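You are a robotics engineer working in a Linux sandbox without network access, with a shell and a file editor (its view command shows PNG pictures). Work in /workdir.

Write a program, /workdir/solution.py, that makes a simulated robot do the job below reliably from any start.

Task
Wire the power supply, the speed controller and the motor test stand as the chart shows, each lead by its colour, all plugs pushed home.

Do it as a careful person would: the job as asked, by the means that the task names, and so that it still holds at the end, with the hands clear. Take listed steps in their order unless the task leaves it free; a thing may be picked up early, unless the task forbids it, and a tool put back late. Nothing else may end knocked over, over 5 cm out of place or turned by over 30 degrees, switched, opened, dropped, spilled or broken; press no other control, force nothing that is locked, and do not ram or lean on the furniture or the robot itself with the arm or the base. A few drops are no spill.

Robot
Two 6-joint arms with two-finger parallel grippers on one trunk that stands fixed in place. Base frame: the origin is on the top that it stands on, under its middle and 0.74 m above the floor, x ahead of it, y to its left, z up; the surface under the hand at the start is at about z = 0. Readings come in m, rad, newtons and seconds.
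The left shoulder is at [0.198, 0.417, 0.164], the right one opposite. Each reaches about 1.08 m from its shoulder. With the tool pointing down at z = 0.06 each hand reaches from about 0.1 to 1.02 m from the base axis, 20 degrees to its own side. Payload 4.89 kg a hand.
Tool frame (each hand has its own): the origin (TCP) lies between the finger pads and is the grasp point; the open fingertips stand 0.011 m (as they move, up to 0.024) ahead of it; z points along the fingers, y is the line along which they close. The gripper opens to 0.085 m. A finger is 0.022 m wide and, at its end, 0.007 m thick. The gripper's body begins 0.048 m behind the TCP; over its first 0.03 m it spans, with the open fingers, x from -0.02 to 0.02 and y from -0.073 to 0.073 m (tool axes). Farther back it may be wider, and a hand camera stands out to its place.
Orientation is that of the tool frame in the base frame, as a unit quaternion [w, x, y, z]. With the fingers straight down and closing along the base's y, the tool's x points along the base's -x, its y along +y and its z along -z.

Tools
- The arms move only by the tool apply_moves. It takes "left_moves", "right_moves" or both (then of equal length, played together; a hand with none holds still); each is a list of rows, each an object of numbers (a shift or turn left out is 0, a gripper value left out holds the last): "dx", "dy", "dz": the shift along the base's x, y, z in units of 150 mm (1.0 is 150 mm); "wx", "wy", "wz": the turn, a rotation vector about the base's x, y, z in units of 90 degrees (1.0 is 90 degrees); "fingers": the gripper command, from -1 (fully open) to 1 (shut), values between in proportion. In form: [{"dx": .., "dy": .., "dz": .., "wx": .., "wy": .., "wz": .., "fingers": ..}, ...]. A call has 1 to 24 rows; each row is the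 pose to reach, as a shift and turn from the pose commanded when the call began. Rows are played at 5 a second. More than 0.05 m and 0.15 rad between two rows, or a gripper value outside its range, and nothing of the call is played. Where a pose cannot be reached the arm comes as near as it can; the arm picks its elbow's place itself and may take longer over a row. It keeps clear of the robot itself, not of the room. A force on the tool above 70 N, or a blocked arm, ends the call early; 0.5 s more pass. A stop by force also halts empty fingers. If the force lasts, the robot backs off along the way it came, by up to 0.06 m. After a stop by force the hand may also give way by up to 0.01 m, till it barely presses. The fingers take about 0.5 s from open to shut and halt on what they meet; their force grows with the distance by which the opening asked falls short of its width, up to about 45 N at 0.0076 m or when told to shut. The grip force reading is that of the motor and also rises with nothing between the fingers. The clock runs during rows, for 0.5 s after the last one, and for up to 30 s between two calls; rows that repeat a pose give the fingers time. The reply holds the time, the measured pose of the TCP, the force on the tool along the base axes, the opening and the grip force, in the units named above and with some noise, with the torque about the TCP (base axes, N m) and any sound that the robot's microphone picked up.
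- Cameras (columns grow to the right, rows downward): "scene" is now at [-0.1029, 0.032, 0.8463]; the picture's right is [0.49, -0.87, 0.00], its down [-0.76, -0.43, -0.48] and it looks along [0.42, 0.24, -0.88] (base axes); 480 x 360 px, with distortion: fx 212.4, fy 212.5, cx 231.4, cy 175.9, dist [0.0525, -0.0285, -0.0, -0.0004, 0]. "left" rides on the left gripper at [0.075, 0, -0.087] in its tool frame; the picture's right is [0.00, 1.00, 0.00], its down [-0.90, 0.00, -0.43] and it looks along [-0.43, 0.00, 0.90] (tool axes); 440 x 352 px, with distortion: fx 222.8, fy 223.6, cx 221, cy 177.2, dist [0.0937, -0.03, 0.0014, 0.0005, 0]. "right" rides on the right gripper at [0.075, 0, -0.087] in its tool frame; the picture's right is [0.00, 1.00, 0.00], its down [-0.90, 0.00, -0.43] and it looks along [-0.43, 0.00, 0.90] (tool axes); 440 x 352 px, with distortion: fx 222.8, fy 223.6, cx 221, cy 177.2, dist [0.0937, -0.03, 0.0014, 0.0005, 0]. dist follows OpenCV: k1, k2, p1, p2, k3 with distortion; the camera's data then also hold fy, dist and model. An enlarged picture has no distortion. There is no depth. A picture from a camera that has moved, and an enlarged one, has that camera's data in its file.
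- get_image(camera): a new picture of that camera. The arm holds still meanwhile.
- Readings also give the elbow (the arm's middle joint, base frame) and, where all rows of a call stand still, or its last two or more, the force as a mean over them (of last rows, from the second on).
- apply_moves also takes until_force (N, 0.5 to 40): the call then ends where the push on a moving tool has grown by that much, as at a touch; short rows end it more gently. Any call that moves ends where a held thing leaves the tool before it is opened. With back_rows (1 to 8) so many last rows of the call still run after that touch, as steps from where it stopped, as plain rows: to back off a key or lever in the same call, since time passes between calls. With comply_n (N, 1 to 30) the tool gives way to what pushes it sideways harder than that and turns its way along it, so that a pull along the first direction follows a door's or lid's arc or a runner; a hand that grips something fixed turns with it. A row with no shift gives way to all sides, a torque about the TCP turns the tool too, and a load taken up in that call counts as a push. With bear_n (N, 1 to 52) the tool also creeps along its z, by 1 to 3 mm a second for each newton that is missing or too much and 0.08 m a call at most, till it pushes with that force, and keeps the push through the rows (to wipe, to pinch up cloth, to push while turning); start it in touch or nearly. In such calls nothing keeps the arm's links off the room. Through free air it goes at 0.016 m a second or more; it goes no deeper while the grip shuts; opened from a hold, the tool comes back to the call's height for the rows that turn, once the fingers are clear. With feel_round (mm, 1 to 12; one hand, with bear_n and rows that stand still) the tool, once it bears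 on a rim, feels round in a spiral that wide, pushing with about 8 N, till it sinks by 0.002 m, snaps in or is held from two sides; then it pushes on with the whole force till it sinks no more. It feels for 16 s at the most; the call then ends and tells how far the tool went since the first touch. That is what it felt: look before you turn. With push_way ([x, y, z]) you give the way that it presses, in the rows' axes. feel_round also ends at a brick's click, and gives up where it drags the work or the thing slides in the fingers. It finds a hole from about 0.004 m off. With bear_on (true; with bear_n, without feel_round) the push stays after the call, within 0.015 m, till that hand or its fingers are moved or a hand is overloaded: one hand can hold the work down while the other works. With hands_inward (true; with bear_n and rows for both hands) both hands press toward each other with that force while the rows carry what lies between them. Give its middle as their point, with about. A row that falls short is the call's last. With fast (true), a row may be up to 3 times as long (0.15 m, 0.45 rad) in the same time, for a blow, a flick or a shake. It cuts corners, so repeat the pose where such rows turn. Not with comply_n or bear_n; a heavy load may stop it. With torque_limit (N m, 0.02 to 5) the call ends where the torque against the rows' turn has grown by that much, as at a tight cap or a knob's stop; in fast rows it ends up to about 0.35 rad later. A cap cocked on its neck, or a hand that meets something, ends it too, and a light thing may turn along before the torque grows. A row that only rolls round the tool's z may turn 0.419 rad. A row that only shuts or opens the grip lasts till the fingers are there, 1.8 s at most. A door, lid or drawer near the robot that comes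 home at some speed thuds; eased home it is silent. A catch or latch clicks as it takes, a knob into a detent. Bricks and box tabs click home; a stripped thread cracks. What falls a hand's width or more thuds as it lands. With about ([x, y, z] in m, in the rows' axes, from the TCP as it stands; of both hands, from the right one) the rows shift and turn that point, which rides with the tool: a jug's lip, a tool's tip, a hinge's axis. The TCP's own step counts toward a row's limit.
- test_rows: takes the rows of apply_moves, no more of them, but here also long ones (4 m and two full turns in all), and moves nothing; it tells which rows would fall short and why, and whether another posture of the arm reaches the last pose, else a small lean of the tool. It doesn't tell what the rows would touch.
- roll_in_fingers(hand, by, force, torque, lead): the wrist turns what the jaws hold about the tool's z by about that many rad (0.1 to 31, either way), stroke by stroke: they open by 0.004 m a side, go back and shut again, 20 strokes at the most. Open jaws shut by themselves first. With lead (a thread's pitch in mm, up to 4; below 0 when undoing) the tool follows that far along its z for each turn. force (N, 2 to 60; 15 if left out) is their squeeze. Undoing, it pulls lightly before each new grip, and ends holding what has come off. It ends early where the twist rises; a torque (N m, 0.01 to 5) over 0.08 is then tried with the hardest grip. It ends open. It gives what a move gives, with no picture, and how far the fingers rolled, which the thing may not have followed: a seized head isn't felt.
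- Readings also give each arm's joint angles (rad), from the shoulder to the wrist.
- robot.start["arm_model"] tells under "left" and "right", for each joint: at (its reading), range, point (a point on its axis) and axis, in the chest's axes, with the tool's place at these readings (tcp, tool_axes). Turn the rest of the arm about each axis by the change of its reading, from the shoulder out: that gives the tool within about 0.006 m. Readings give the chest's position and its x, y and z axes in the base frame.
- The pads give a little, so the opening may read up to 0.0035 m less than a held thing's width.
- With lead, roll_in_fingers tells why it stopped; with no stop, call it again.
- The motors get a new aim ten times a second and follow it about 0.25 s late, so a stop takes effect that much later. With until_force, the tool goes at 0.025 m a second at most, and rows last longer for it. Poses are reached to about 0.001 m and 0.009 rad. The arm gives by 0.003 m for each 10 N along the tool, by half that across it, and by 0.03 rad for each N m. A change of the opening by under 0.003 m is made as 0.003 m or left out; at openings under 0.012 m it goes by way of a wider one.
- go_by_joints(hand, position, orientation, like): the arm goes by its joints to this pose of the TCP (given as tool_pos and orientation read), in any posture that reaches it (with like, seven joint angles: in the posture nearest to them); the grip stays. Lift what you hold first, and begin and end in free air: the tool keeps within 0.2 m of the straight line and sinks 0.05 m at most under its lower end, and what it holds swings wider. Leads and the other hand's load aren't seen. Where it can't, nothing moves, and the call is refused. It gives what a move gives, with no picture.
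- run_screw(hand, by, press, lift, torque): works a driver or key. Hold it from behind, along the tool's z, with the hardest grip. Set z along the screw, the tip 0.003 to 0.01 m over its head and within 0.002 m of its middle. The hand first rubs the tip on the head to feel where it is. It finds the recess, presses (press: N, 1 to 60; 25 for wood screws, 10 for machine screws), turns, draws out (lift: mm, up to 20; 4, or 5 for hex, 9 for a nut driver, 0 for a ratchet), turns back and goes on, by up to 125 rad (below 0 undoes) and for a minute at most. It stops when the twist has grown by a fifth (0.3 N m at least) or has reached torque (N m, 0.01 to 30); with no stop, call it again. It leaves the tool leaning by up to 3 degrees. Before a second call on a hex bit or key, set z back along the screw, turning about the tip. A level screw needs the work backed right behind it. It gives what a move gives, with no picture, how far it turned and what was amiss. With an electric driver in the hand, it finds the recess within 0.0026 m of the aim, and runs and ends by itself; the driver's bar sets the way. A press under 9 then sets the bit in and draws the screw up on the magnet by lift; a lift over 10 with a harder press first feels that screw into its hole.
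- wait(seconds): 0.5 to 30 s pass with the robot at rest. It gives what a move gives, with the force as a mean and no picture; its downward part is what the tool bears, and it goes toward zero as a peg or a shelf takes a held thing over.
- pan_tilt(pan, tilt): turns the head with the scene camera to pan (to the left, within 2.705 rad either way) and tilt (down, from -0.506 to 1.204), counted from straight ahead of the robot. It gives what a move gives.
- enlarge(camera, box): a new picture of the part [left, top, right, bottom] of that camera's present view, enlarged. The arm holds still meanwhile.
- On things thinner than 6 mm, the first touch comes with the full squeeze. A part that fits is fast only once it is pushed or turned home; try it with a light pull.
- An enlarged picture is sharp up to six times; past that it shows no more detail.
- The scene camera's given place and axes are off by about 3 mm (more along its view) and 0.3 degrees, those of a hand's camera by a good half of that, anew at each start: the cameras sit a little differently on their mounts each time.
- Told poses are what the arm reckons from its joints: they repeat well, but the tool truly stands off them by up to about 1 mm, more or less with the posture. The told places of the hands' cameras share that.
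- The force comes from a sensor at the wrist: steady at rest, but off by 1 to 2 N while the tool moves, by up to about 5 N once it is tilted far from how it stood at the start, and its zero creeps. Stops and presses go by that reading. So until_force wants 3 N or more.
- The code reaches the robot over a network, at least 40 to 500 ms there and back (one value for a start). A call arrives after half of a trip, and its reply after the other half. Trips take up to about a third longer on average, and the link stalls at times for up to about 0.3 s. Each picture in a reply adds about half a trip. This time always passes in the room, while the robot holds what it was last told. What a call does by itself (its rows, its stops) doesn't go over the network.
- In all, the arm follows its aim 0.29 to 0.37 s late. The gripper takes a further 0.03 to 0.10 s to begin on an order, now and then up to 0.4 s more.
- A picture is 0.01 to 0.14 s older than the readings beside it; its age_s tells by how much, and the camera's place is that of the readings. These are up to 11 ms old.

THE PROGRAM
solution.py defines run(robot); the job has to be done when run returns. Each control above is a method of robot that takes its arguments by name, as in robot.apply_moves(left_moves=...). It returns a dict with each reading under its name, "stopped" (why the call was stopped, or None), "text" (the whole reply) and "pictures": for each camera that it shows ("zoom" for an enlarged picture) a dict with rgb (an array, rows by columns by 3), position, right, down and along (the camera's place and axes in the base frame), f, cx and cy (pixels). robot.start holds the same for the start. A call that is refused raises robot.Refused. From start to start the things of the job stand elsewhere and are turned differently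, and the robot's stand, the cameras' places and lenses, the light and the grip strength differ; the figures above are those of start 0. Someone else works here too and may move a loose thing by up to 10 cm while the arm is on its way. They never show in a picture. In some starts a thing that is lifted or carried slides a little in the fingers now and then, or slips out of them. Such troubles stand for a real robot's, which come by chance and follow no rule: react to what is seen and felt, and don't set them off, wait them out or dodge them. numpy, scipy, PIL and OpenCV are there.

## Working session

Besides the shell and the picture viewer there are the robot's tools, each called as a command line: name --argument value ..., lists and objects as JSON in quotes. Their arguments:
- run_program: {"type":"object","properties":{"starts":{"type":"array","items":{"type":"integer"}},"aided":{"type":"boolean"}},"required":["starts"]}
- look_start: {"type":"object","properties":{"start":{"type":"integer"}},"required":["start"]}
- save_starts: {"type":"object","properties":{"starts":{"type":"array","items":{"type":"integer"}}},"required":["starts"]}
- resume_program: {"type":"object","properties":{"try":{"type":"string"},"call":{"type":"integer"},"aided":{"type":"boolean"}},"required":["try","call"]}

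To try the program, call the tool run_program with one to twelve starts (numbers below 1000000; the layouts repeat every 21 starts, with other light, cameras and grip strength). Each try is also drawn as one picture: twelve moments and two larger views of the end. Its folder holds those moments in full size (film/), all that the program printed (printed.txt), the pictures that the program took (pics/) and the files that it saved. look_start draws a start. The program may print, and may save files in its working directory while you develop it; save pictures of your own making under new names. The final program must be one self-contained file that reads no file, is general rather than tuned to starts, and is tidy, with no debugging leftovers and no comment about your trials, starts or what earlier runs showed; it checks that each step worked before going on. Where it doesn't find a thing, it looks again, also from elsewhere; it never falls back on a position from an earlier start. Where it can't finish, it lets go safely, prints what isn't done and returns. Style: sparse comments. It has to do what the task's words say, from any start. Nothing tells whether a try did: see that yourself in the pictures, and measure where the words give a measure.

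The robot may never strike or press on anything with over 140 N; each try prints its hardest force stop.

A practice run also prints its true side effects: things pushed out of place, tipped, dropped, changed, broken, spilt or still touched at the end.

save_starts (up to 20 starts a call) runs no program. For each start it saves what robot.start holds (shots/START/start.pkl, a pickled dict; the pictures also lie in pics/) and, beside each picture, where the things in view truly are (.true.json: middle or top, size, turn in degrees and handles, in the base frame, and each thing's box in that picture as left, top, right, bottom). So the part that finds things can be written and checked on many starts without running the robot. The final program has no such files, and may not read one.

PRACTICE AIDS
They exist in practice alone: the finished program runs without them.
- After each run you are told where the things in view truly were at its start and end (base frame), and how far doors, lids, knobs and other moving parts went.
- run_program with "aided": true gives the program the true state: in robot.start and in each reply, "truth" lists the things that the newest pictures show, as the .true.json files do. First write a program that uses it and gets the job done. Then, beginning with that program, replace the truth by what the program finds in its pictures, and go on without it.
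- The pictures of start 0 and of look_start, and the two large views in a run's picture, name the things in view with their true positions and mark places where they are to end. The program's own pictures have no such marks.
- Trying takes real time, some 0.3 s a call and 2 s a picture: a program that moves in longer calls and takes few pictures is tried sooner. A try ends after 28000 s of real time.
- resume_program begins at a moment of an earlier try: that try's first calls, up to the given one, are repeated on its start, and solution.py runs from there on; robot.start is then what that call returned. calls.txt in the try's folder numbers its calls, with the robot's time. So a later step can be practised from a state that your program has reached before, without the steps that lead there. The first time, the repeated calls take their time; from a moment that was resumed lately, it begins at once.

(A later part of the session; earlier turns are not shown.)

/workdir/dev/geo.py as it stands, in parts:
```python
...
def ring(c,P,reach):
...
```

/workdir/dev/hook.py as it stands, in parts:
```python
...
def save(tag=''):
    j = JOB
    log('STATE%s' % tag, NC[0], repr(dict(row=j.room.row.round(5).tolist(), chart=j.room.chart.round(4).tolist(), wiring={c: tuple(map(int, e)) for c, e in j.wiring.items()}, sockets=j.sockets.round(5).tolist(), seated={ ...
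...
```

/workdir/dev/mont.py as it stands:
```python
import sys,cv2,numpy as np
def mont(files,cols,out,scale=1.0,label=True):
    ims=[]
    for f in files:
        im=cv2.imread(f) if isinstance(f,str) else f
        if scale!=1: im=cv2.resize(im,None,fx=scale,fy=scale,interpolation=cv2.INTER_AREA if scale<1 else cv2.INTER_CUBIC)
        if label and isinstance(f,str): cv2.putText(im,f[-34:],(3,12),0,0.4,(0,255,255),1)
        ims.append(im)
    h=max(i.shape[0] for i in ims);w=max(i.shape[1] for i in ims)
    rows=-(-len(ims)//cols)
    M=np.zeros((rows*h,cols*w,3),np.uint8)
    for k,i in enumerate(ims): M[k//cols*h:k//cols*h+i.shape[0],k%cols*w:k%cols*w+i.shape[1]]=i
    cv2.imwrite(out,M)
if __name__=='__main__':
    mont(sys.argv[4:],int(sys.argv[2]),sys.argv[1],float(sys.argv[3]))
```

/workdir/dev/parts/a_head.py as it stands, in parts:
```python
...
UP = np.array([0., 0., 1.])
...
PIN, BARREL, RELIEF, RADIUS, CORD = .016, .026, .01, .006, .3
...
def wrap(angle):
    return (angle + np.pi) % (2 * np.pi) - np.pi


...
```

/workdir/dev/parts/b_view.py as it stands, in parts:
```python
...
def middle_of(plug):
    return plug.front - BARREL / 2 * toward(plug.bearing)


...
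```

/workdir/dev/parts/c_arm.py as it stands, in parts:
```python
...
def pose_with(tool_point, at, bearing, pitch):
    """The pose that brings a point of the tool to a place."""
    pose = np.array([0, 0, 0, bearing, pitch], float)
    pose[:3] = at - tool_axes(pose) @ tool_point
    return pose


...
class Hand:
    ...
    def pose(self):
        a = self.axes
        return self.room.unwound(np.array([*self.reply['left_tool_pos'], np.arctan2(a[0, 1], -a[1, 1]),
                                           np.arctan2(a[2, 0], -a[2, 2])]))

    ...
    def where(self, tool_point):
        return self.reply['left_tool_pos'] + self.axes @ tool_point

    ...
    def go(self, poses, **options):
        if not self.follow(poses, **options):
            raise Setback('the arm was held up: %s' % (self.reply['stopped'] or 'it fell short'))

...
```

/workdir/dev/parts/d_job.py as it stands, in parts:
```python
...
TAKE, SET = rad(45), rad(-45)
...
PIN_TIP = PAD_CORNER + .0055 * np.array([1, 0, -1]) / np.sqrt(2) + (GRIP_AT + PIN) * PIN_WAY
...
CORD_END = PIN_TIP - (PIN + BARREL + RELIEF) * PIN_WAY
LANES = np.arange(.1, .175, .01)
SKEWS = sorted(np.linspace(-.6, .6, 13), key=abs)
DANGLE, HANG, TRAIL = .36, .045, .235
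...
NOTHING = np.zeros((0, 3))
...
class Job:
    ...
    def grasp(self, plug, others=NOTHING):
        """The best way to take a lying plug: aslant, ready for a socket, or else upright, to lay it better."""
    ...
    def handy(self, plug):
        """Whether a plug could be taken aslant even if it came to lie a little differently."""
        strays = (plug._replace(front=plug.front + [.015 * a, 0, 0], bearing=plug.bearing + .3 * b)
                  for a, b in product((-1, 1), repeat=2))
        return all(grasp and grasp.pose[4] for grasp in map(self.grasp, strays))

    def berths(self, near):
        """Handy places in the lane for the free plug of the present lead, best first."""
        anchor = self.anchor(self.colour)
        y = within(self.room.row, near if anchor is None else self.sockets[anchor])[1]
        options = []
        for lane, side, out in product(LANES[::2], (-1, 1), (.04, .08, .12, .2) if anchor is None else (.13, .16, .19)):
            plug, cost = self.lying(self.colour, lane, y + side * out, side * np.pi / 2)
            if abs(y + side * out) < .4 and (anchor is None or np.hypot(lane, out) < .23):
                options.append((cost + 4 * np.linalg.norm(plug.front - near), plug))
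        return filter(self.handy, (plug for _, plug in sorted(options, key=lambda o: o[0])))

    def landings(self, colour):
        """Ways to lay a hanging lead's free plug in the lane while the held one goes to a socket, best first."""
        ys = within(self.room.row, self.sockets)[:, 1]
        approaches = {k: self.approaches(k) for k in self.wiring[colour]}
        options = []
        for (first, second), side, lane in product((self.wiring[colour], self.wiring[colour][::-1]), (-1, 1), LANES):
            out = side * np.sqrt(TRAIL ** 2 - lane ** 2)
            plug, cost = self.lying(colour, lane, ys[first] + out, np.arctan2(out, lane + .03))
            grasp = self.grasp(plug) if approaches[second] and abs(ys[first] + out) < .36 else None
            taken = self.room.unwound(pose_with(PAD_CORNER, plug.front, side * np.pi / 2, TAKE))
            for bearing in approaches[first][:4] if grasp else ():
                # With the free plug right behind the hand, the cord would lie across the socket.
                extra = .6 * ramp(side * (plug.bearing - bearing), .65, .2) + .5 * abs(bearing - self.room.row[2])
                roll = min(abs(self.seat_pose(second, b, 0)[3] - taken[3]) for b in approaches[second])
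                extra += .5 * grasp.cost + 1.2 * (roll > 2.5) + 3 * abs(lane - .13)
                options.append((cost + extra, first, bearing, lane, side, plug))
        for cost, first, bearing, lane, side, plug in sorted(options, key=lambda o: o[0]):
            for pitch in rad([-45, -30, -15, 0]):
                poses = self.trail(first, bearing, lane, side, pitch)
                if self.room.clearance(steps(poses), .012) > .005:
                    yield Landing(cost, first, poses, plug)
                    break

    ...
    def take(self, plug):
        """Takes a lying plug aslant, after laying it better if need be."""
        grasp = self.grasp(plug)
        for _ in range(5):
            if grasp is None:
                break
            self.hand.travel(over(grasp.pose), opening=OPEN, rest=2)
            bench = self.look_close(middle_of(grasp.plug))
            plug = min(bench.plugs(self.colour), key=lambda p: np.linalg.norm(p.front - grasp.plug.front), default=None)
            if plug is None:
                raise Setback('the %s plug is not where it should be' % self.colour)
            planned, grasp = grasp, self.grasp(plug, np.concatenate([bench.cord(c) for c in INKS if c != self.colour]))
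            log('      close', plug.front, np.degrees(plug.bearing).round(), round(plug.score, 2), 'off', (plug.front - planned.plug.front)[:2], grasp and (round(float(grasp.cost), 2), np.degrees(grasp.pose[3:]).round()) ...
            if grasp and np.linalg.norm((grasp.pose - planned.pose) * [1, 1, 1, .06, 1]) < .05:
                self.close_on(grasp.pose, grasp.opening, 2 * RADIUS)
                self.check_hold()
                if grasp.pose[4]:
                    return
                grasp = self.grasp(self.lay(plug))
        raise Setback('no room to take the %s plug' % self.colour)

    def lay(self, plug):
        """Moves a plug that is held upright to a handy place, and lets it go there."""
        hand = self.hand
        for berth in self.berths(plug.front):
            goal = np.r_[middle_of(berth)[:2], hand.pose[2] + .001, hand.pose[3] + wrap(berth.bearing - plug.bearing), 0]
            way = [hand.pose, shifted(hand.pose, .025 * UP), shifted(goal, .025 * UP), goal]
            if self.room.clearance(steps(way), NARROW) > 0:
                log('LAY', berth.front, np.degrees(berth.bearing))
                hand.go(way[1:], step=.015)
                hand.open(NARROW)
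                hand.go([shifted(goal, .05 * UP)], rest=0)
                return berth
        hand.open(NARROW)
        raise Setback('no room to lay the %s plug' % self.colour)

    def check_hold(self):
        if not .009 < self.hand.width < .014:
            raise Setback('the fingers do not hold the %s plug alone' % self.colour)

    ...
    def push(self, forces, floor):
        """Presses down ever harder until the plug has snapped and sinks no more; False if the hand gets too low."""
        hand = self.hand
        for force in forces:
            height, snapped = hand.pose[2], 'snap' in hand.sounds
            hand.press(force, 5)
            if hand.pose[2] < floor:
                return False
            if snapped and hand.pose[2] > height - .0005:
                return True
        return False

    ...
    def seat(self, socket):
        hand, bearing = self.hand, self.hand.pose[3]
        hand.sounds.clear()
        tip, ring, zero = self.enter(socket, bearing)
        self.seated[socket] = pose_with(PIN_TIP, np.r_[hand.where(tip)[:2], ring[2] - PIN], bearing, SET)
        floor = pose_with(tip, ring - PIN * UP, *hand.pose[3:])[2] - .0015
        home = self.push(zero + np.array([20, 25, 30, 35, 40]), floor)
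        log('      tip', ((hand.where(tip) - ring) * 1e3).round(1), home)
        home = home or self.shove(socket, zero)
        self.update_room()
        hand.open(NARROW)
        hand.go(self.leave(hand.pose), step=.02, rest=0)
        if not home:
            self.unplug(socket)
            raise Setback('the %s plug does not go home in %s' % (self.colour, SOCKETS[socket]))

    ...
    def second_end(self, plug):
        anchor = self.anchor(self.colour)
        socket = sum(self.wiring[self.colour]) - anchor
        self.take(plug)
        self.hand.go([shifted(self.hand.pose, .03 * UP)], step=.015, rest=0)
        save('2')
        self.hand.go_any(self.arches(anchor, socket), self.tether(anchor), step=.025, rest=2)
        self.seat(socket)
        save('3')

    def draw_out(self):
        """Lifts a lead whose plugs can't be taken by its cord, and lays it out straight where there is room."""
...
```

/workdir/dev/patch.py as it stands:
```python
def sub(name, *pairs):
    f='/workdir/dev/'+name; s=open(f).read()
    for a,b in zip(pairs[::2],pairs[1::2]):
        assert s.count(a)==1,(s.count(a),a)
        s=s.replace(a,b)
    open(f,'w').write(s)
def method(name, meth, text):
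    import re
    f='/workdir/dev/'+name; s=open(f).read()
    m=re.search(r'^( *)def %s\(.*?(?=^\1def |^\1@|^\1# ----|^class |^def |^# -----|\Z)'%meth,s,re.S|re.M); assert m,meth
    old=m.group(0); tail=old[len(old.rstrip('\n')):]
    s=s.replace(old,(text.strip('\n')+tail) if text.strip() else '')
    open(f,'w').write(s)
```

View /workdir/dev/m1.png

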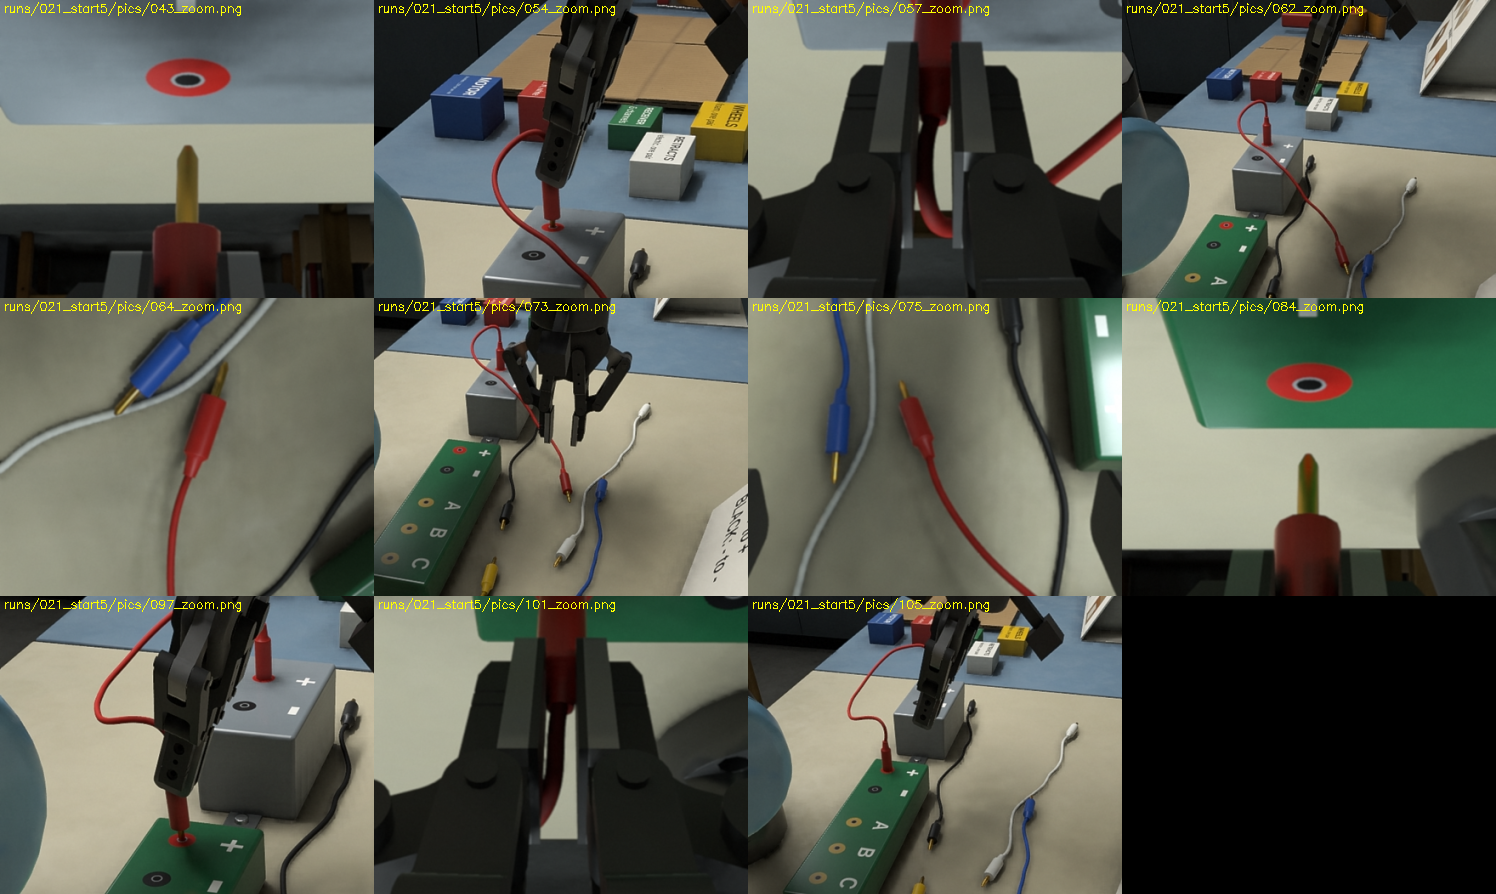

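```bash
cd /workdir/dev; python3 - <<'EOF'
from patch import *
C='parts/c_arm.py';D='parts/d_job.py';B='parts/b_view.py'
sub(D,"SKEWS = sorted(np.linspace(-.6, .6, 13), key=abs)","SKEWS = sorted(np.linspace(-.7, .7, 15), key=abs)",
"LANES = np.arange(.1, .175, .01)","LANES = np.arange(.09, .175, .01)",
"and abs(ys[first] + out) < .36 else None","and -.53 < ys[first] + out < .4 else None",
"extra += .5 * grasp.cost + 1.2 * (roll > 2.5) + 3 * abs(lane - .13)","extra += grasp.cost ** 2 + 1.2 * (roll > 2.5) + 4 * abs(lane - .13)",
"""bearing=plug.bearing + .3 * b)
                  for a, b in product((-1, 1), repeat=2))
""","""bearing=plug.bearing + b)
                  for a, b in product((-1, 1), np.sign(plug.bearing) * np.array([-.5, .1])))
""","if abs(y + side * out) < .4 and (anchor is None or np.hypot(lane, out) < .23):","if -.53 < y + side * out < .4 and (anchor is None or np.hypot(lane, out) < .235):","else (.13, .16, .19)):","else (.15, .18, .21)):",
"""            goal = np.r_[middle_of(berth)[:2], hand.pose[2] + .001, hand.pose[3] + wrap(berth.bearing - plug.bearing), 0]
""","""            # The cord turns the plug part of the way back.
            turn = wrap(berth.bearing - plug.bearing)
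            goal = np.r_[middle_of(berth)[:2], hand.pose[2] + .001, hand.pose[3] + turn + np.clip(turn / 2, -.4, .4), 0]
""","""            if hand.pose[2] < floor:
                return False
""","""            if hand.pose[2] < floor or not hand.holds:
                return False
""","""        self.seated[socket] = pose_with(PIN_TIP, np.r_[hand.where(tip)[:2], ring[2] - PIN], bearing, SET)
""","""        mouth = ring + np.clip(hand.where(tip) - ring, -.001, .001) * [1, 1, 0]
        self.seated[socket] = pose_with(PIN_TIP, mouth - PIN * UP, bearing, SET)
""","""        self.check_hold()
        hand.go(landing.poses[1:], step=.027, rest=2)
""","""        self.check_hold()
        self.shunned = np.vstack([self.shunned, landing.plug.front])
        hand.go(landing.poses[1:], step=.027, rest=2)
""","""        self.seat(socket)
        save('3')
""","""        self.seat(socket)
        self.shunned = NOTHING
        save('3')
""")
EOF
(timeout 560 python3 t_plan.py 0 2 3 4 > /tmp/a.txt & timeout 560 python3 t_plan.py 5 7 8 10 > /tmp/b.txt & timeout 560 python3 t_plan.py 11 12 14 19 > /tmp/c.txt; wait); cat /tmp/a.txt /tmp/b.txt /tmp/c.txt | sed 's/grasp.*way 3 //;s/turn.*| 2nd/2nd/;s/ back.*//' | awk '/==/{printf "\n%s %s %s: ",$3,$4,$5;next}{gsub(/ +/," ");gsub(/land |controller |supply |\[.*\]/,"");printf "%s; ",$0}'; python3 build.py hook.py
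```

```text
0 row 0.44: red | + b 360 0.57  -51 2nd 0.40 b 360; black | - b 360 0.32  -51 2nd 0.30 b 360; blue | U b 0 0.45  -39 2nd 0.54 b 360; white | C b 350 0.58  51 2nd 0.70 b 30; yellow | A b 360 0.49  51 2nd 0.70 b 0; 
2 row 0.34: red | + b 360 0.49  -45 2nd 0.46 b 360; blue | U b 0 0.05  48 2nd 0.05 b 30; white | C b 10 0.40  48 2nd 0.52 b 30; black | - b 360 0.28  -45 2nd 0.40 b 360; yellow | A b 350 0.58  51 2nd 0.70 b 0; 
3 row 0.39: red | + b 360 0.24  -51 2nd 0.24 b 360; blue | B b 350 0.73  53 2nd 0.70 b 0; white | C b 330 0.68  39 2nd 0.50 b 30; black | - b 360 0.12  -45 2nd 0.20 b 360; yellow | A b 360 0.53  48 2nd 0.70 b 0; 
4 row 0.44: black | - b 360 0.48  -51 2nd 0.37 b 360; red | + b 360 0.49  -39 2nd 0.70 b 360; blue | U b 0 0.81  -39 2nd 0.54 b 360; white | C b 350 0.58  51 2nd 0.70 b 30; yellow | A b 360 0.49  51 2nd 0.70 b 0; 
10 row 0.29: red | + b 360 0.68  -45 2nd 0.70 b 360; black | - b 360 0.61  -39 2nd 0.67 b 350; blue | U b 0 0.17  42 2nd 0.11 b 10; white | C b 0 0.09  48 2nd 0.22 b 30; yellow | V b 0 0.09  48 2nd 0.22 b 30; 
5 row 0.44: red | + b 360 0.30  -51 2nd 0.20 b 360; black | - b 360 0.27  -51 2nd 0.22 b 360; blue | B b 360 0.69  48 2nd 0.70 b 0; white | C b 350 0.58  51 2nd 0.70 b 30; yellow | A b 360 0.49  51 2nd 0.70 b 0; 
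7 row 0.24: red | + b 360 0.57  -51 2nd 0.67 b 350; black | - b 360 0.51  -48 2nd 0.60 b 330; blue | U b 0 0.14  45 2nd 0.20 b 0; white | C b 0 0.04  51 2nd 0.20 b 30; yellow | V b 0 0.09  48 2nd 0.22 b 10; 
8 row 0.04: red | + b 0 0.60  -39 2nd 0.67 b 320; blue | B b 0 0.22  39 2nd 0.20 b 0; white | C b 0 0.15  45 2nd 0.20 b 30; yellow | A b 0 0.06  51 2nd 0.20 b 0; black | - b 0 0.15  42 2nd 0.19 b 30; 
11 row 0.24: red | + b 360 0.90  -51 2nd 0.80 b 350; black | - b 360 0.58  -51 2nd 0.62 b 340; blue | B b 0 0.38  51 2nd 0.43 b 0; white | C b 0 0.04  51 2nd 0.20 b 30; yellow | V b 0 0.09  48 2nd 0.22 b 10; 
12 row 0.14: blue | U b 0 0.20  51 2nd 0.30 b 0; red | + b 10 0.29  -45 2nd 0.30 b 360; white | C b 0 0.25  39 2nd 0.44 b 30; yellow | A b 0 0.06  51 2nd 0.00 b 0; black | - b 0 0.04  -51 2nd 0.20 b 330; 
14 row 0.44: red | + b 360 0.53  -45 2nd 0.74 b 360; black | - b 360 0.40  -51 2nd 0.53 b 360; blue | U b 0 0.53  -39 2nd 0.54 b 360; white | C b 350 0.60  51 2nd 0.72 b 30; yellow | A b 360 0.49  51 2nd 0.70 b 0; 
19 row 0.39: red | + b 360 0.22  -39 2nd 0.00 b 360; blue | U b 10 0.66  -39 2nd 0.54 b 350; white | C b 330 0.68  39 2nd 0.50 b 30; yellow | A b 360 0.53  48 2nd 0.70 b 0; black | - b 360 0.12  -45 2nd 0.20 b 360; 1271 lines
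```

run_program --starts '[0,2,3,19,1,6,9,13]' --aided true

```text
start 0: the program ran to its end; ended at 921 s after 405 calls; force stops 0; side effects: none; picture: runs/022_start0/film.png
truly, at the start (base frame, m): red test lead middle [0.369, 0.22, 0.005]; red banana plug middle [0.25, 0.292, 0.009], turned 25.0 degrees; red banana plug middle [0.386, 0.062, 0.006], turned -14.0 degrees; black test lead middle [0.33, 0.615, 0.003]; black banana plug middle [0.334, 0.789, 0.006], turned 0.0 degrees; yellow test lead middle [0.299, 0.137, 0.003]; yellow banana plug middle [0.299, 0.311, 0.006], turned 1.0 degrees; yellow banana plug middle [0.299, -0.037, 0.006], turned 179.0 degrees; blue test lead middle [0.375, 0.374, 0.003]; blue banana plug middle [0.375, 0.548, 0.006], turned -1.0 degrees; blue banana plug middle [0.405, 0.208, 0.006], turned -153.0 degrees; white test lead middle [0.401, 0.516, 0.003]; white banana plug middle [0.387, 0.689, 0.006], turned 7.0 degrees; white banana plug middle [0.415, 0.342, 0.006], turned 153.0 degrees; retract box middle [0.255, 1.005, 0.016], turned -90.0 degrees; receiver box middle [0.205, 1.12, 0.012], turned -90.0 degrees
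truly, at the end (base frame, m): red test lead middle [0.187, 0.642, 0.088]; yellow test lead middle [0.218, 0.305, 0.092]; yellow banana plug middle [0.225, 0.165, 0.046], turned 45.0 degrees; blue test lead middle [0.222, 0.279, 0.066]; blue banana plug middle [0.225, 0.21, 0.046], turned -141.0 degrees; blue banana plug middle [0.225, 0.385, 0.046], turned 131.0 degrees; white test lead middle [0.215, 0.243, 0.093]; white banana plug middle [0.225, 0.12, 0.046], turned -115.0 degrees; white banana plug middle [0.225, 0.34, 0.046], turned -4.0 degrees; wiring chart middle [0.567, 0.489, 0.133], turned -91.0 degrees
Trying again: the blue plug does not go home in U
Trying again: the blue plug is not where it should be
Trying again: the blue plug is not where it should be

start 2: the program ran to its end; ended at 734 s after 306 calls; force stops 0; side effects: black lead is still touched; picture: runs/022_start2/film.png
truly, at the start (base frame, m): red test lead middle [0.324, 0.011, 0.003]; red banana plug middle [0.365, 0.181, 0.006], turned -15.0 degrees; red banana plug middle [0.274, -0.156, 0.006], turned -23.0 degrees; black test lead middle [0.291, 0.596, 0.003]; black banana plug middle [0.28, 0.769, 0.006], turned 5.0 degrees; black banana plug middle [0.302, 0.422, 0.006], turned 6.0 degrees; yellow test lead middle [0.244, 0.183, 0.02]; yellow banana plug middle [0.296, 0.341, 0.006], turned 178.0 degrees; yellow banana plug middle [0.127, 0.075, 0.008], turned -54.0 degrees; blue test lead middle [0.415, 0.279, 0.003]; blue banana plug middle [0.418, 0.453, 0.006], turned 1.0 degrees; blue banana plug middle [0.412, 0.105, 0.006], turned 1.0 degrees; white test lead middle [0.339, 0.588, 0.003]; white banana plug middle [0.339, 0.762, 0.006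], turned 2.0 degrees; white banana plug middle [0.34, 0.414, 0.006], turned 3.0 degrees; retract box middle [0.255, 0.905, 0.016], turned -90.0 degrees
truly, at the end (base frame, m): yellow test lead middle [0.22, 0.201, 0.092]; yellow banana plug middle [0.225, 0.065, 0.046], turned 28.0 degrees; yellow banana plug middle [0.225, 0.33, 0.046], turned 177.0 degrees; blue test lead middle [0.19, 0.179, 0.079]; blue banana plug middle [0.225, 0.285, 0.046], turned -69.0 degrees; blue banana plug middle [0.225, 0.11, 0.046], turned 7.0 degrees; white test lead middle [0.229, 0.144, 0.073]; white banana plug middle [0.225, 0.02, 0.046], turned -104.0 degrees; white banana plug middle [0.225, 0.24, 0.046], turned 14.0 degrees; wiring chart middle [0.56, 0.26, 0.133], turned -84.0 degrees

start 3: the program ran to its end; ended at 883 s after 402 calls; force stops 0; side effects: none; picture: runs/022_start3/film.png
truly, at the start (base frame, m): red test lead middle [0.405, 0.114, 0.003]; red banana plug middle [0.363, 0.283, 0.006], turned 11.0 degrees; red banana plug middle [0.448, -0.054, 0.006], turned -167.0 degrees; black test lead middle [0.298, 0.591, 0.003]; black banana plug middle [0.289, 0.764, 0.006], turned 4.0 degrees; black banana plug middle [0.307, 0.417, 0.006], turned 5.0 degrees; yellow test lead middle [0.301, 0.137, 0.003]; blue test lead middle [0.403, 0.381, 0.003]; blue banana plug middle [0.391, 0.217, 0.006], turned 18.0 degrees; white test lead middle [0.399, 0.574, 0.003]; white banana plug middle [0.422, 0.747, 0.006], turned -6.0 degrees; white banana plug middle [0.381, 0.402, 0.006], turned -2.0 degrees; wiring chart middle [0.556, 0.287, 0.133], turned -98.0 degrees; retract box middle [0.255, 0.955, 0.016], turned -90.0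 degrees; spinner box middle [0.115, 1.07, 0.021], turned -90.0 degrees; receiver box middle [0.205, 1.07, 0.012], turned -90.0 degrees
truly, at the end (base frame, m): red test lead middle [0.194, 0.59, 0.101]; red banana plug middle [0.225, 0.68, 0.07], turned 65.0 degrees; yellow test lead middle [0.383, 0.42, 0.008]; yellow banana plug middle [0.353, 0.401, 0.006], turned 165.0 degrees; blue test lead middle [0.235, 0.223, 0.082]; blue banana plug middle [0.225, 0.335, 0.046], turned 164.0 degrees; blue banana plug middle [0.225, 0.16, 0.046], turned 11.0 degrees; white test lead middle [0.246, 0.2, 0.077]; white banana plug middle [0.225, 0.07, 0.046], turned -151.0 degrees; white banana plug middle [0.225, 0.29, 0.046], turned 63.0 degrees; wiring chart middle [0.556, 0.287, 0.133], turned -98.0 degrees
Trying again: the red plug is not where it should be
Trying again: the red plug does not go home in supply +
Trying again: the fingers were held up: stopped in row 3 (left hand): the held thing left the tool; the commanded pose is now the measured one
Trying again: the fingers do not hold the red cord alone
Trying again: the yellow plug does not go home in A
Not done: the yellow lead is not plugged in at both ends.

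start 19: the program ran to its end; ended at 920 s after 371 calls; force stops 0; side effects: none; picture: runs/022_start19/film.png
truly, at the start (base frame, m): red test lead middle [0.39, 0.085, 0.003]; red banana plug middle [0.366, 0.256, 0.006], turned -159.0 degrees; red banana plug middle [0.413, -0.088, 0.006], turned 8.0 degrees; black test lead middle [0.284, 0.613, 0.003]; black banana plug middle [0.272, 0.786, 0.006], turned 5.0 degrees; yellow test lead middle [0.334, 0.178, 0.003]; yellow banana plug middle [0.333, 0.351, 0.006], turned 1.0 degrees; yellow banana plug middle [0.335, 0.003, 0.006], turned 168.0 degrees; blue test lead middle [0.397, 0.278, 0.003]; blue banana plug middle [0.379, 0.105, 0.006], turned -4.0 degrees; white test lead middle [0.341, 0.613, 0.003]; white banana plug middle [0.334, 0.787, 0.006], turned 4.0 degrees; retract box middle [0.255, 0.955, 0.016], turned -90.0 degrees; wheel box middle [0.295, 1.07, 0.015], turned -90.0 degrees; receiver box middle [0.205, 1.07, 0.012], turned -90.0 degrees; spinner box middle [0.115, 1.07, 0.021], turned -90.0 degrees
truly, at the end (base frame, m): red test lead middle [0.188, 0.593, 0.092]; red banana plug middle [0.225, 0.68, 0.07], turned 9.0 degrees; yellow test lead middle [0.229, 0.257, 0.079]; yellow banana plug middle [0.225, 0.115, 0.046], turned 65.0 degrees; blue test lead middle [0.232, 0.222, 0.075]; blue banana plug middle [0.225, 0.335, 0.046], turned 161.0 degrees; blue banana plug middle [0.225, 0.16, 0.046], turned 15.0 degrees; white test lead middle [0.216, 0.187, 0.099]; white banana plug middle [0.225, 0.07, 0.046], turned -106.0 degrees; white banana plug middle [0.225, 0.29, 0.046], turned -35.0 degrees; wiring chart middle [0.592, 0.366, 0.133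], turned -80.0 degrees
Trying again: the white plug is not where it should be
Trying again: no room to lay the black plug
Trying again: no room to lay the black plug
Trying again: the fingers do not hold the black cord alone

start 1: the program ran to its end; ended at 589 s after 277 calls; force stops 0; side effects: none; picture: runs/022_start1/film.png
truly, at the start (base frame, m): red test lead middle [0.412, 0.046, 0.003]; red banana plug middle [0.432, 0.218, 0.006], turned -6.0 degrees; red banana plug middle [0.391, -0.127, 0.006], turned -4.0 degrees; black test lead middle [0.311, 0.558, 0.003]; black banana plug middle [0.317, 0.732, 0.006], turned 0.0 degrees; black banana plug middle [0.307, 0.384, 0.006], turned 1.0 degrees; yellow test lead middle [0.333, 0.13, 0.003]; yellow banana plug middle [0.329, 0.304, 0.006], turned 2.0 degrees; yellow banana plug middle [0.337, -0.044, 0.006], turned 177.0 degrees; blue test lead middle [0.398, 0.249, 0.003]; blue banana plug middle [0.393, 0.423, 0.006], turned 3.0 degrees; blue banana plug middle [0.404, 0.076, 0.006], turned 4.0 degrees; white test lead middle [0.361, 0.545, 0.003]; white banana plug middle [0.361, 0.719, 0.006], turned 2.0 degrees; white banana plug middle [0.363, 0.371, 0.006], turned 3.0 degrees; wiring chart middle [0.596, 0.27, 0.133], turned -89.0 degrees
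truly, at the end (base frame, m): red test lead middle [0.199, 0.539, 0.073]; red banana plug middle [0.225, 0.44, 0.046], turned 84.0 degrees; red banana plug middle [0.225, 0.63, 0.07], turned 0.0 degrees; black test lead middle [0.182, 0.487, 0.092]; black banana plug middle [0.225, 0.395, 0.046], turned 116.0 degrees; black banana plug middle [0.225, 0.58, 0.07], turned 7.0 degrees; yellow test lead middle [0.221, 0.205, 0.091]; yellow banana plug middle [0.225, 0.33, 0.046], turned 172.0 degrees; yellow banana plug middle [0.225, 0.065, 0.046], turned 81.0 degrees; blue test lead middle [0.187, 0.181, 0.082]; blue banana plug middle [0.225, 0.11, 0.046], turned -175.0 degrees; blue banana plug middle [0.225, 0.285, 0.046], turned 108.0 degrees; white test lead middle [0.244, 0.145, 0.075]; white banana plug middle [0.225, 0.02, 0.046], turned -38.0 degrees; white banana plug middle [0.225, 0.24, 0.046], turned 19.0 degrees; wiring chart middle [0.596, 0.27, 0.133], turned -89.0 degrees

start 6: the program ran to its end; ended at 758 s after 314 calls; force stops 0; side effects: none; picture: runs/022_start6/film.png
truly, at the start (base frame, m): red test lead middle [0.394, 0.181, 0.003]; red banana plug middle [0.363, 0.352, 0.006], turned 11.0 degrees; red banana plug middle [0.423, 0.01, 0.006], turned 13.0 degrees; black test lead middle [0.312, 0.649, 0.003]; black banana plug middle [0.32, 0.823, 0.006], turned -1.0 degrees; black banana plug middle [0.305, 0.475, 0.006], turned 0.0 degrees; yellow test lead middle [0.314, 0.191, 0.003]; yellow banana plug middle [0.321, 0.365, 0.006], turned -1.0 degrees; yellow banana plug middle [0.306, 0.017, 0.006], turned 173.0 degrees; blue test lead middle [0.399, 0.433, 0.003]; blue banana plug middle [0.399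, 0.608, 0.006], turned 1.0 degrees; blue banana plug middle [0.405, 0.26, 0.006], turned 4.0 degrees; white test lead middle [0.4, 0.645, 0.003]; white banana plug middle [0.43, 0.817, 0.006], turned -8.0 degrees; white banana plug middle [0.372, 0.474, 0.006], turned -7.0 degrees; retract box middle [0.255, 1.005, 0.016], turned -90.0 degrees
truly, at the end (base frame, m): red test lead middle [0.184, 0.639, 0.091]; red banana plug middle [0.225, 0.54, 0.046], turned 127.0 degrees; red banana plug middle [0.225, 0.73, 0.07], turned 9.0 degrees; black test lead middle [0.188, 0.598, 0.093]; black banana plug middle [0.225, 0.68, 0.07], turned 173.0 degrees; black banana plug middle [0.225, 0.495, 0.046], turned -153.0 degrees; yellow test lead middle [0.234, 0.295, 0.088]; yellow banana plug middle [0.225, 0.165, 0.046], turned 178.0 degrees; yellow banana plug middle [0.225, 0.43, 0.046], turned -45.0 degrees; blue test lead middle [0.227, 0.274, 0.084]; blue banana plug middle [0.225, 0.385, 0.046], turned 170.0 degrees; blue banana plug middle [0.225, 0.21, 0.046], turned 8.0 degrees; white test lead middle [0.221, 0.248, 0.09]; white banana plug middle [0.225, 0.34, 0.046], turned 175.0 degrees; white banana plug middle [0.225, 0.12, 0.046], turned 81.0 degrees; wiring chart middle [0.579, 0.31, 0.133], turned -77.0 degrees
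Trying again: no room to take the blue plug

start 9: the program ran to its end; ended at 721 s after 312 calls; force stops 0; side effects: none; picture: runs/022_start9/film.png
truly, at the start (base frame, m): red test lead middle [0.438, 0.158, 0.003]; red banana plug middle [0.46, 0.331, 0.006], turned -6.0 degrees; red banana plug middle [0.415, -0.015, 0.006], turned -4.0 degrees; black test lead middle [0.427, 0.455, 0.003]; black banana plug middle [0.428, 0.629, 0.006], turned 1.0 degrees; black banana plug middle [0.427, 0.281, 0.006], turned 2.0 degrees; yellow test lead middle [0.361, 0.051, 0.003]; yellow banana plug middle [0.331, 0.223, 0.006], turned 11.0 degrees; yellow banana plug middle [0.39, -0.12, 0.006], turned -175.0 degrees; blue test lead middle [0.405, 0.299, 0.003]; blue banana plug middle [0.394, 0.473, 0.006], turned 5.0 degrees; blue banana plug middle [0.409, 0.124, 0.006], turned 170.0 degrees; white test lead middle [0.375, 0.542, 0.003]; white banana plug middle [0.359, 0.715, 0.006], turned 7.0 degrees; white banana plug middle [0.391, 0.369, 0.006], turned 8.0 degrees; retract box middle [0.255, 0.905, 0.016], turned -90.0 degrees
truly, at the end (base frame, m): red test lead middle [0.188, 0.543, 0.089]; red banana plug middle [0.225, 0.44, 0.046], turned 67.0 degrees; red banana plug middle [0.225, 0.63, 0.07], turned 3.0 degrees; black test lead middle [0.193, 0.498, 0.08]; black banana plug middle [0.225, 0.58, 0.07], turned -178.0 degrees; black banana plug middle [0.225, 0.395, 0.046], turned -138.0 degrees; yellow test lead middle [0.224, 0.204, 0.089]; yellow banana plug middle [0.225, 0.065, 0.046], turned -150.0 degrees; yellow banana plug middle [0.225, 0.33, 0.046], turned -8.0 degrees; blue test lead middle [0.183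, 0.184, 0.083]; blue banana plug middle [0.225, 0.285, 0.046], turned -68.0 degrees; blue banana plug middle [0.225, 0.11, 0.046], turned 4.0 degrees; white test lead middle [0.245, 0.132, 0.097]; white banana plug middle [0.225, 0.02, 0.046], turned -80.0 degrees; white banana plug middle [0.225, 0.24, 0.046], turned 12.0 degrees; wiring chart middle [0.609, 0.353, 0.133], turned -84.0 degrees

start 13: the program ran to its end; ended at 663 s after 313 calls; force stops 0; side effects: red lead is still touched; picture: runs/022_start13/film.png
truly, at the start (base frame, m): red test lead middle [0.413, 0.055, 0.003]; red banana plug middle [0.426, 0.228, 0.006], turned -3.0 degrees; red banana plug middle [0.4, -0.119, 0.006], turned -1.0 degrees; black test lead middle [0.324, 0.427, 0.003]; black banana plug middle [0.322, 0.601, 0.006], turned 2.0 degrees; black banana plug middle [0.326, 0.253, 0.006], turned 3.0 degrees; yellow test lead middle [0.3, 0.1, 0.003]; yellow banana plug middle [0.294, 0.274, 0.006], turned 3.0 degrees; blue test lead middle [0.396, 0.209, 0.003]; blue banana plug middle [0.409, 0.383, 0.006], turned -1.0 degrees; blue banana plug middle [0.365, 0.037, 0.006], turned -13.0 degrees; white test lead middle [0.387, 0.404, 0.003]; white banana plug middle [0.384, 0.579, 0.006], turned 4.0 degrees; white banana plug middle [0.389, 0.23, 0.006], turned 5.0 degrees; wiring chart middle [0.551, 0.244, 0.133], turned -92.0 degrees
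truly, at the end (base frame, m): red test lead middle [0.185, 0.441, 0.092]; red banana plug middle [0.225, 0.34, 0.046], turned 92.0 degrees; red banana plug middle [0.225, 0.53, 0.07], turned -7.0 degrees; black banana plug middle [0.225, 0.295, 0.046], turned -127.0 degrees; yellow test lead middle [0.217, 0.097, 0.102]; yellow banana plug middle [0.225, 0.23, 0.046], turned -142.0 degrees; yellow banana plug middle [0.225, -0.035, 0.046], turned 6.0 degrees; blue test lead middle [0.187, 0.081, 0.093]; blue banana plug middle [0.225, 0.185, 0.046], turned -83.0 degrees; blue banana plug middle [0.225, 0.01, 0.046], turned 3.0 degrees; white test lead middle [0.216, 0.037, 0.097]; white banana plug middle [0.225, 0.14, 0.046], turned -172.0 degrees; white banana plug middle [0.225, -0.08, 0.046], turned 88.0 degrees; wiring chart middle [0.551, 0.244, 0.133], turned -92.0 degrees
```

```bash
cd /workdir; ls runs/022_start2/film; tail -4 runs/022_start2/log.txt | cut -c1-150; python3 dev/mont.py dev/m1.png 2 1 $(for k in 2 13; do ls runs/022_start$k/film/* | tail -2; done)
```

```text
00_0s.png
01_25s.png
02_52s.png
03_98s.png
04_126s.png
05_161s.png
06_207s.png
07_265s.png
08_333s.png
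09_479s.png
10_598s.png
11_734s.png
303 look_from<inspect mv9 12s t730.6 p[0.3625 0.3359 0.1618] 180/32 j6 -0.09 F[-0.4  0.1 -2. ] T[0.   0.09 0.06] w0.0851 g0  
304 inspect<work enlarge 2s 
305 look_from<inspect mv9 16s t733.7 p[0.3631 0.0635 0.1618] 180/32 j6 0.39 F[-0.4  0.  -2.2] T[-0.01  0.1   0.04] w0.0851 g0  
306 inspect<work enlarge 2s 
```

View /workdir/dev/m1.png

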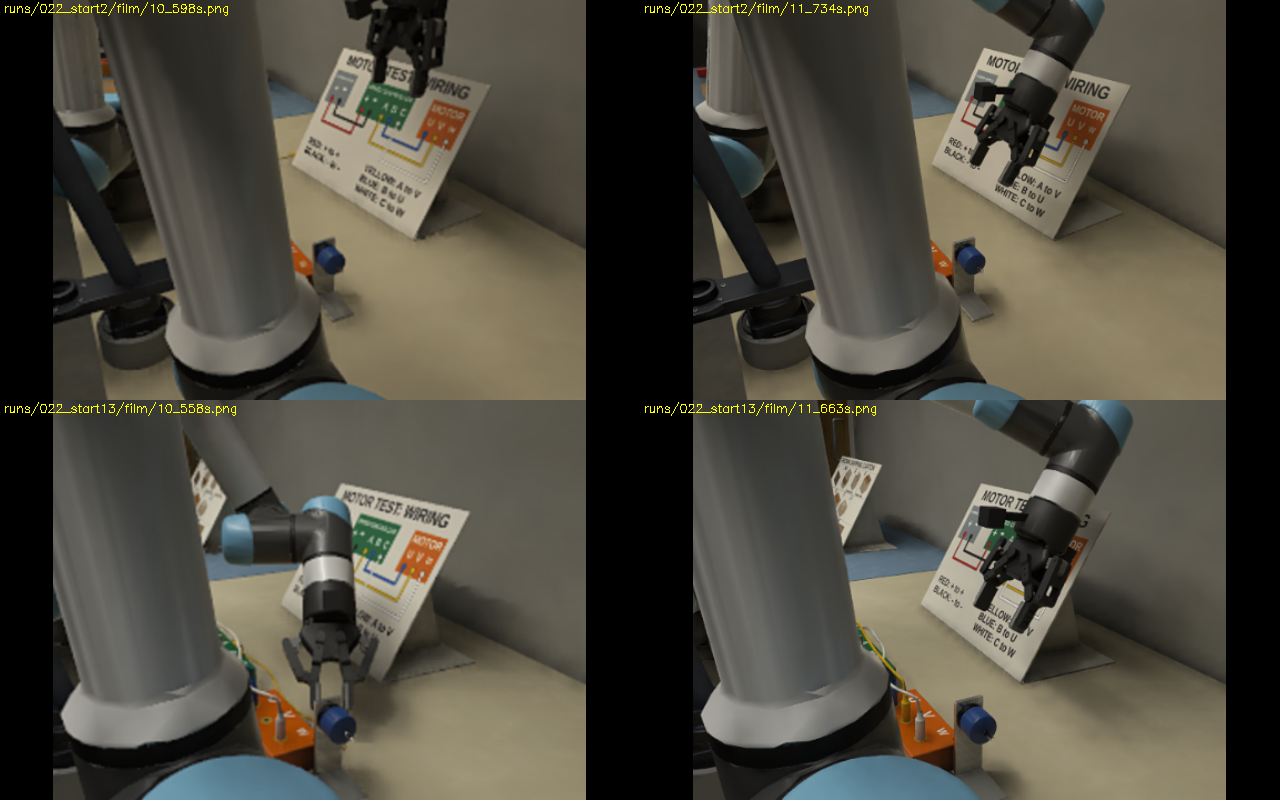

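```bash
cd /workdir; ls; ls dev; wc -l dev/parts/*; cat dev/parts/a_head.py
```

```text
dev
pics
runs
shots
solution.py
start0
_state.py
base0.py
base1.py
build.py
cache.pkl
cam.py
chart.py
col.py
geo.py
hook.py
lay.py
m1.png
m2.png
mkcache.py
mkx.py
mont.py
off.py
parts
parts_v1
parts_v2
parts_v3
patch.py
t3.py
t4.py
t_cords.py
t_dbg.py
t_hold.py
t_mount.py
t_p2.py
t_plan.py
t_plug.py
t_row.py
x1.py
x2.py
x3.py
x4.py
x5.py
x6.py
x7.py
   75 dev/parts/a_head.py
  272 dev/parts/b_view.py
  247 dev/parts/c_arm.py
  608 dev/parts/d_job.py
 1202 total
"""Wires the power supply, the speed controller and the motor stand as the chart shows.

A pose is (x, y, z, bearing, pitch) of the left hand: pitch 0 has the fingers straight down, and a
positive pitch swings them toward the bearing. A lying plug is taken at +45 degrees, its pin along
the bearing, so that the pin points straight down at -45 degrees.
"""
from collections import namedtuple
from itertools import chain, islice, product

import cv2
import numpy as np
from scipy.optimize import linear_sum_assignment
from scipy.spatial.transform import Rotation

rad = np.radians
UP = np.array([0., 0., 1.])

SOCKETS = ('supply +', 'supply -', 'controller +', 'controller -', 'A', 'B', 'C', 'U', 'V', 'W')
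UNITS = ((0, 1), (2, 3, 4, 5, 6), (7, 8, 9))
# The bench set's build, from the middle of the controller's line of sockets.
SOCKET_AT = np.array([[0, y, .06 if y > .2 else .035]
                      for y in (.29, .24, .1, .055, -.01, -.055, -.1, -.23, -.275, -.32)])
HOUSINGS = ((0, (-.025, .2, 0), (.045, .33, .06)),
            (1, (-.025, -.125, 0), (.045, .125, .035)),
            (2, (-.025, -.35, 0), (.045, -.2, .035)),
            (2, (.024, -.366, 0), (.062, -.355, .1)),
            (2, (.024, -.412, .06), (.062, -.36, .1)),
            (2, (.02, -.42, 0), (.066, -.355, .008)))
CHART_WIDTH, CHART_LENGTH, CHART_LEAN = .42, .303, rad(30)
CHART_DOTS = np.array([(u, .186) for u in (.174, .145, .064, .038, 0, -.026, -.0525, -.1275, -.1535, -.18)])
# Log colour against white paper: lightness, red over green, green over blue.
INKS = {'black': (-1.5, 0, 0), 'red': (-.9, 1.2, 0), 'blue': (-.8, -.6, -.6),
        'white': (0, 0, 0), 'yellow': (-.5, .2, 1.3)}

PIN, BARREL, RELIEF, RADIUS, CORD = .016, .026, .01, .006, .3

Plug = namedtuple('Plug', 'colour front bearing score')


def toward(angle):
    angle = np.asarray(angle, float)
    return np.stack([np.cos(angle), np.sin(angle), 0 * angle], -1)


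def wrap(angle):
    return (angle + np.pi) % (2 * np.pi) - np.pi


def ramp(value, zero, one):
    return np.clip((value - zero) / (one - zero), 0, 1)


def grid(*axes):
    return np.stack(np.meshgrid(*axes, indexing='ij'), -1)


def place(frames, points):
    """Points (..., 3) given in upright frames (x, y, turn), for every frame."""
    frames = np.asarray(frames, float)
    x, y, turn = (frames[..., k].reshape(frames.shape[:-1] + (1,) * (points.ndim - 1)) for k in range(3))
    c, s = np.cos(turn), np.sin(turn)
    return np.stack([x + c * points[..., 0] - s * points[..., 1],
                     y + s * points[..., 0] + c * points[..., 1], points[..., 2] + 0 * x], -1)


def within(frame, points):
    """Base-frame points as seen from an upright frame."""
    return place((0, 0, -frame[2]), points - [frame[0], frame[1], 0])


def on_chart(spots):
    spots = np.asarray(spots, float)
    return np.stack([spots[..., 1] * np.sin(CHART_LEAN), spots[..., 0], spots[..., 1] * np.cos(CHART_LEAN)], -1)
```

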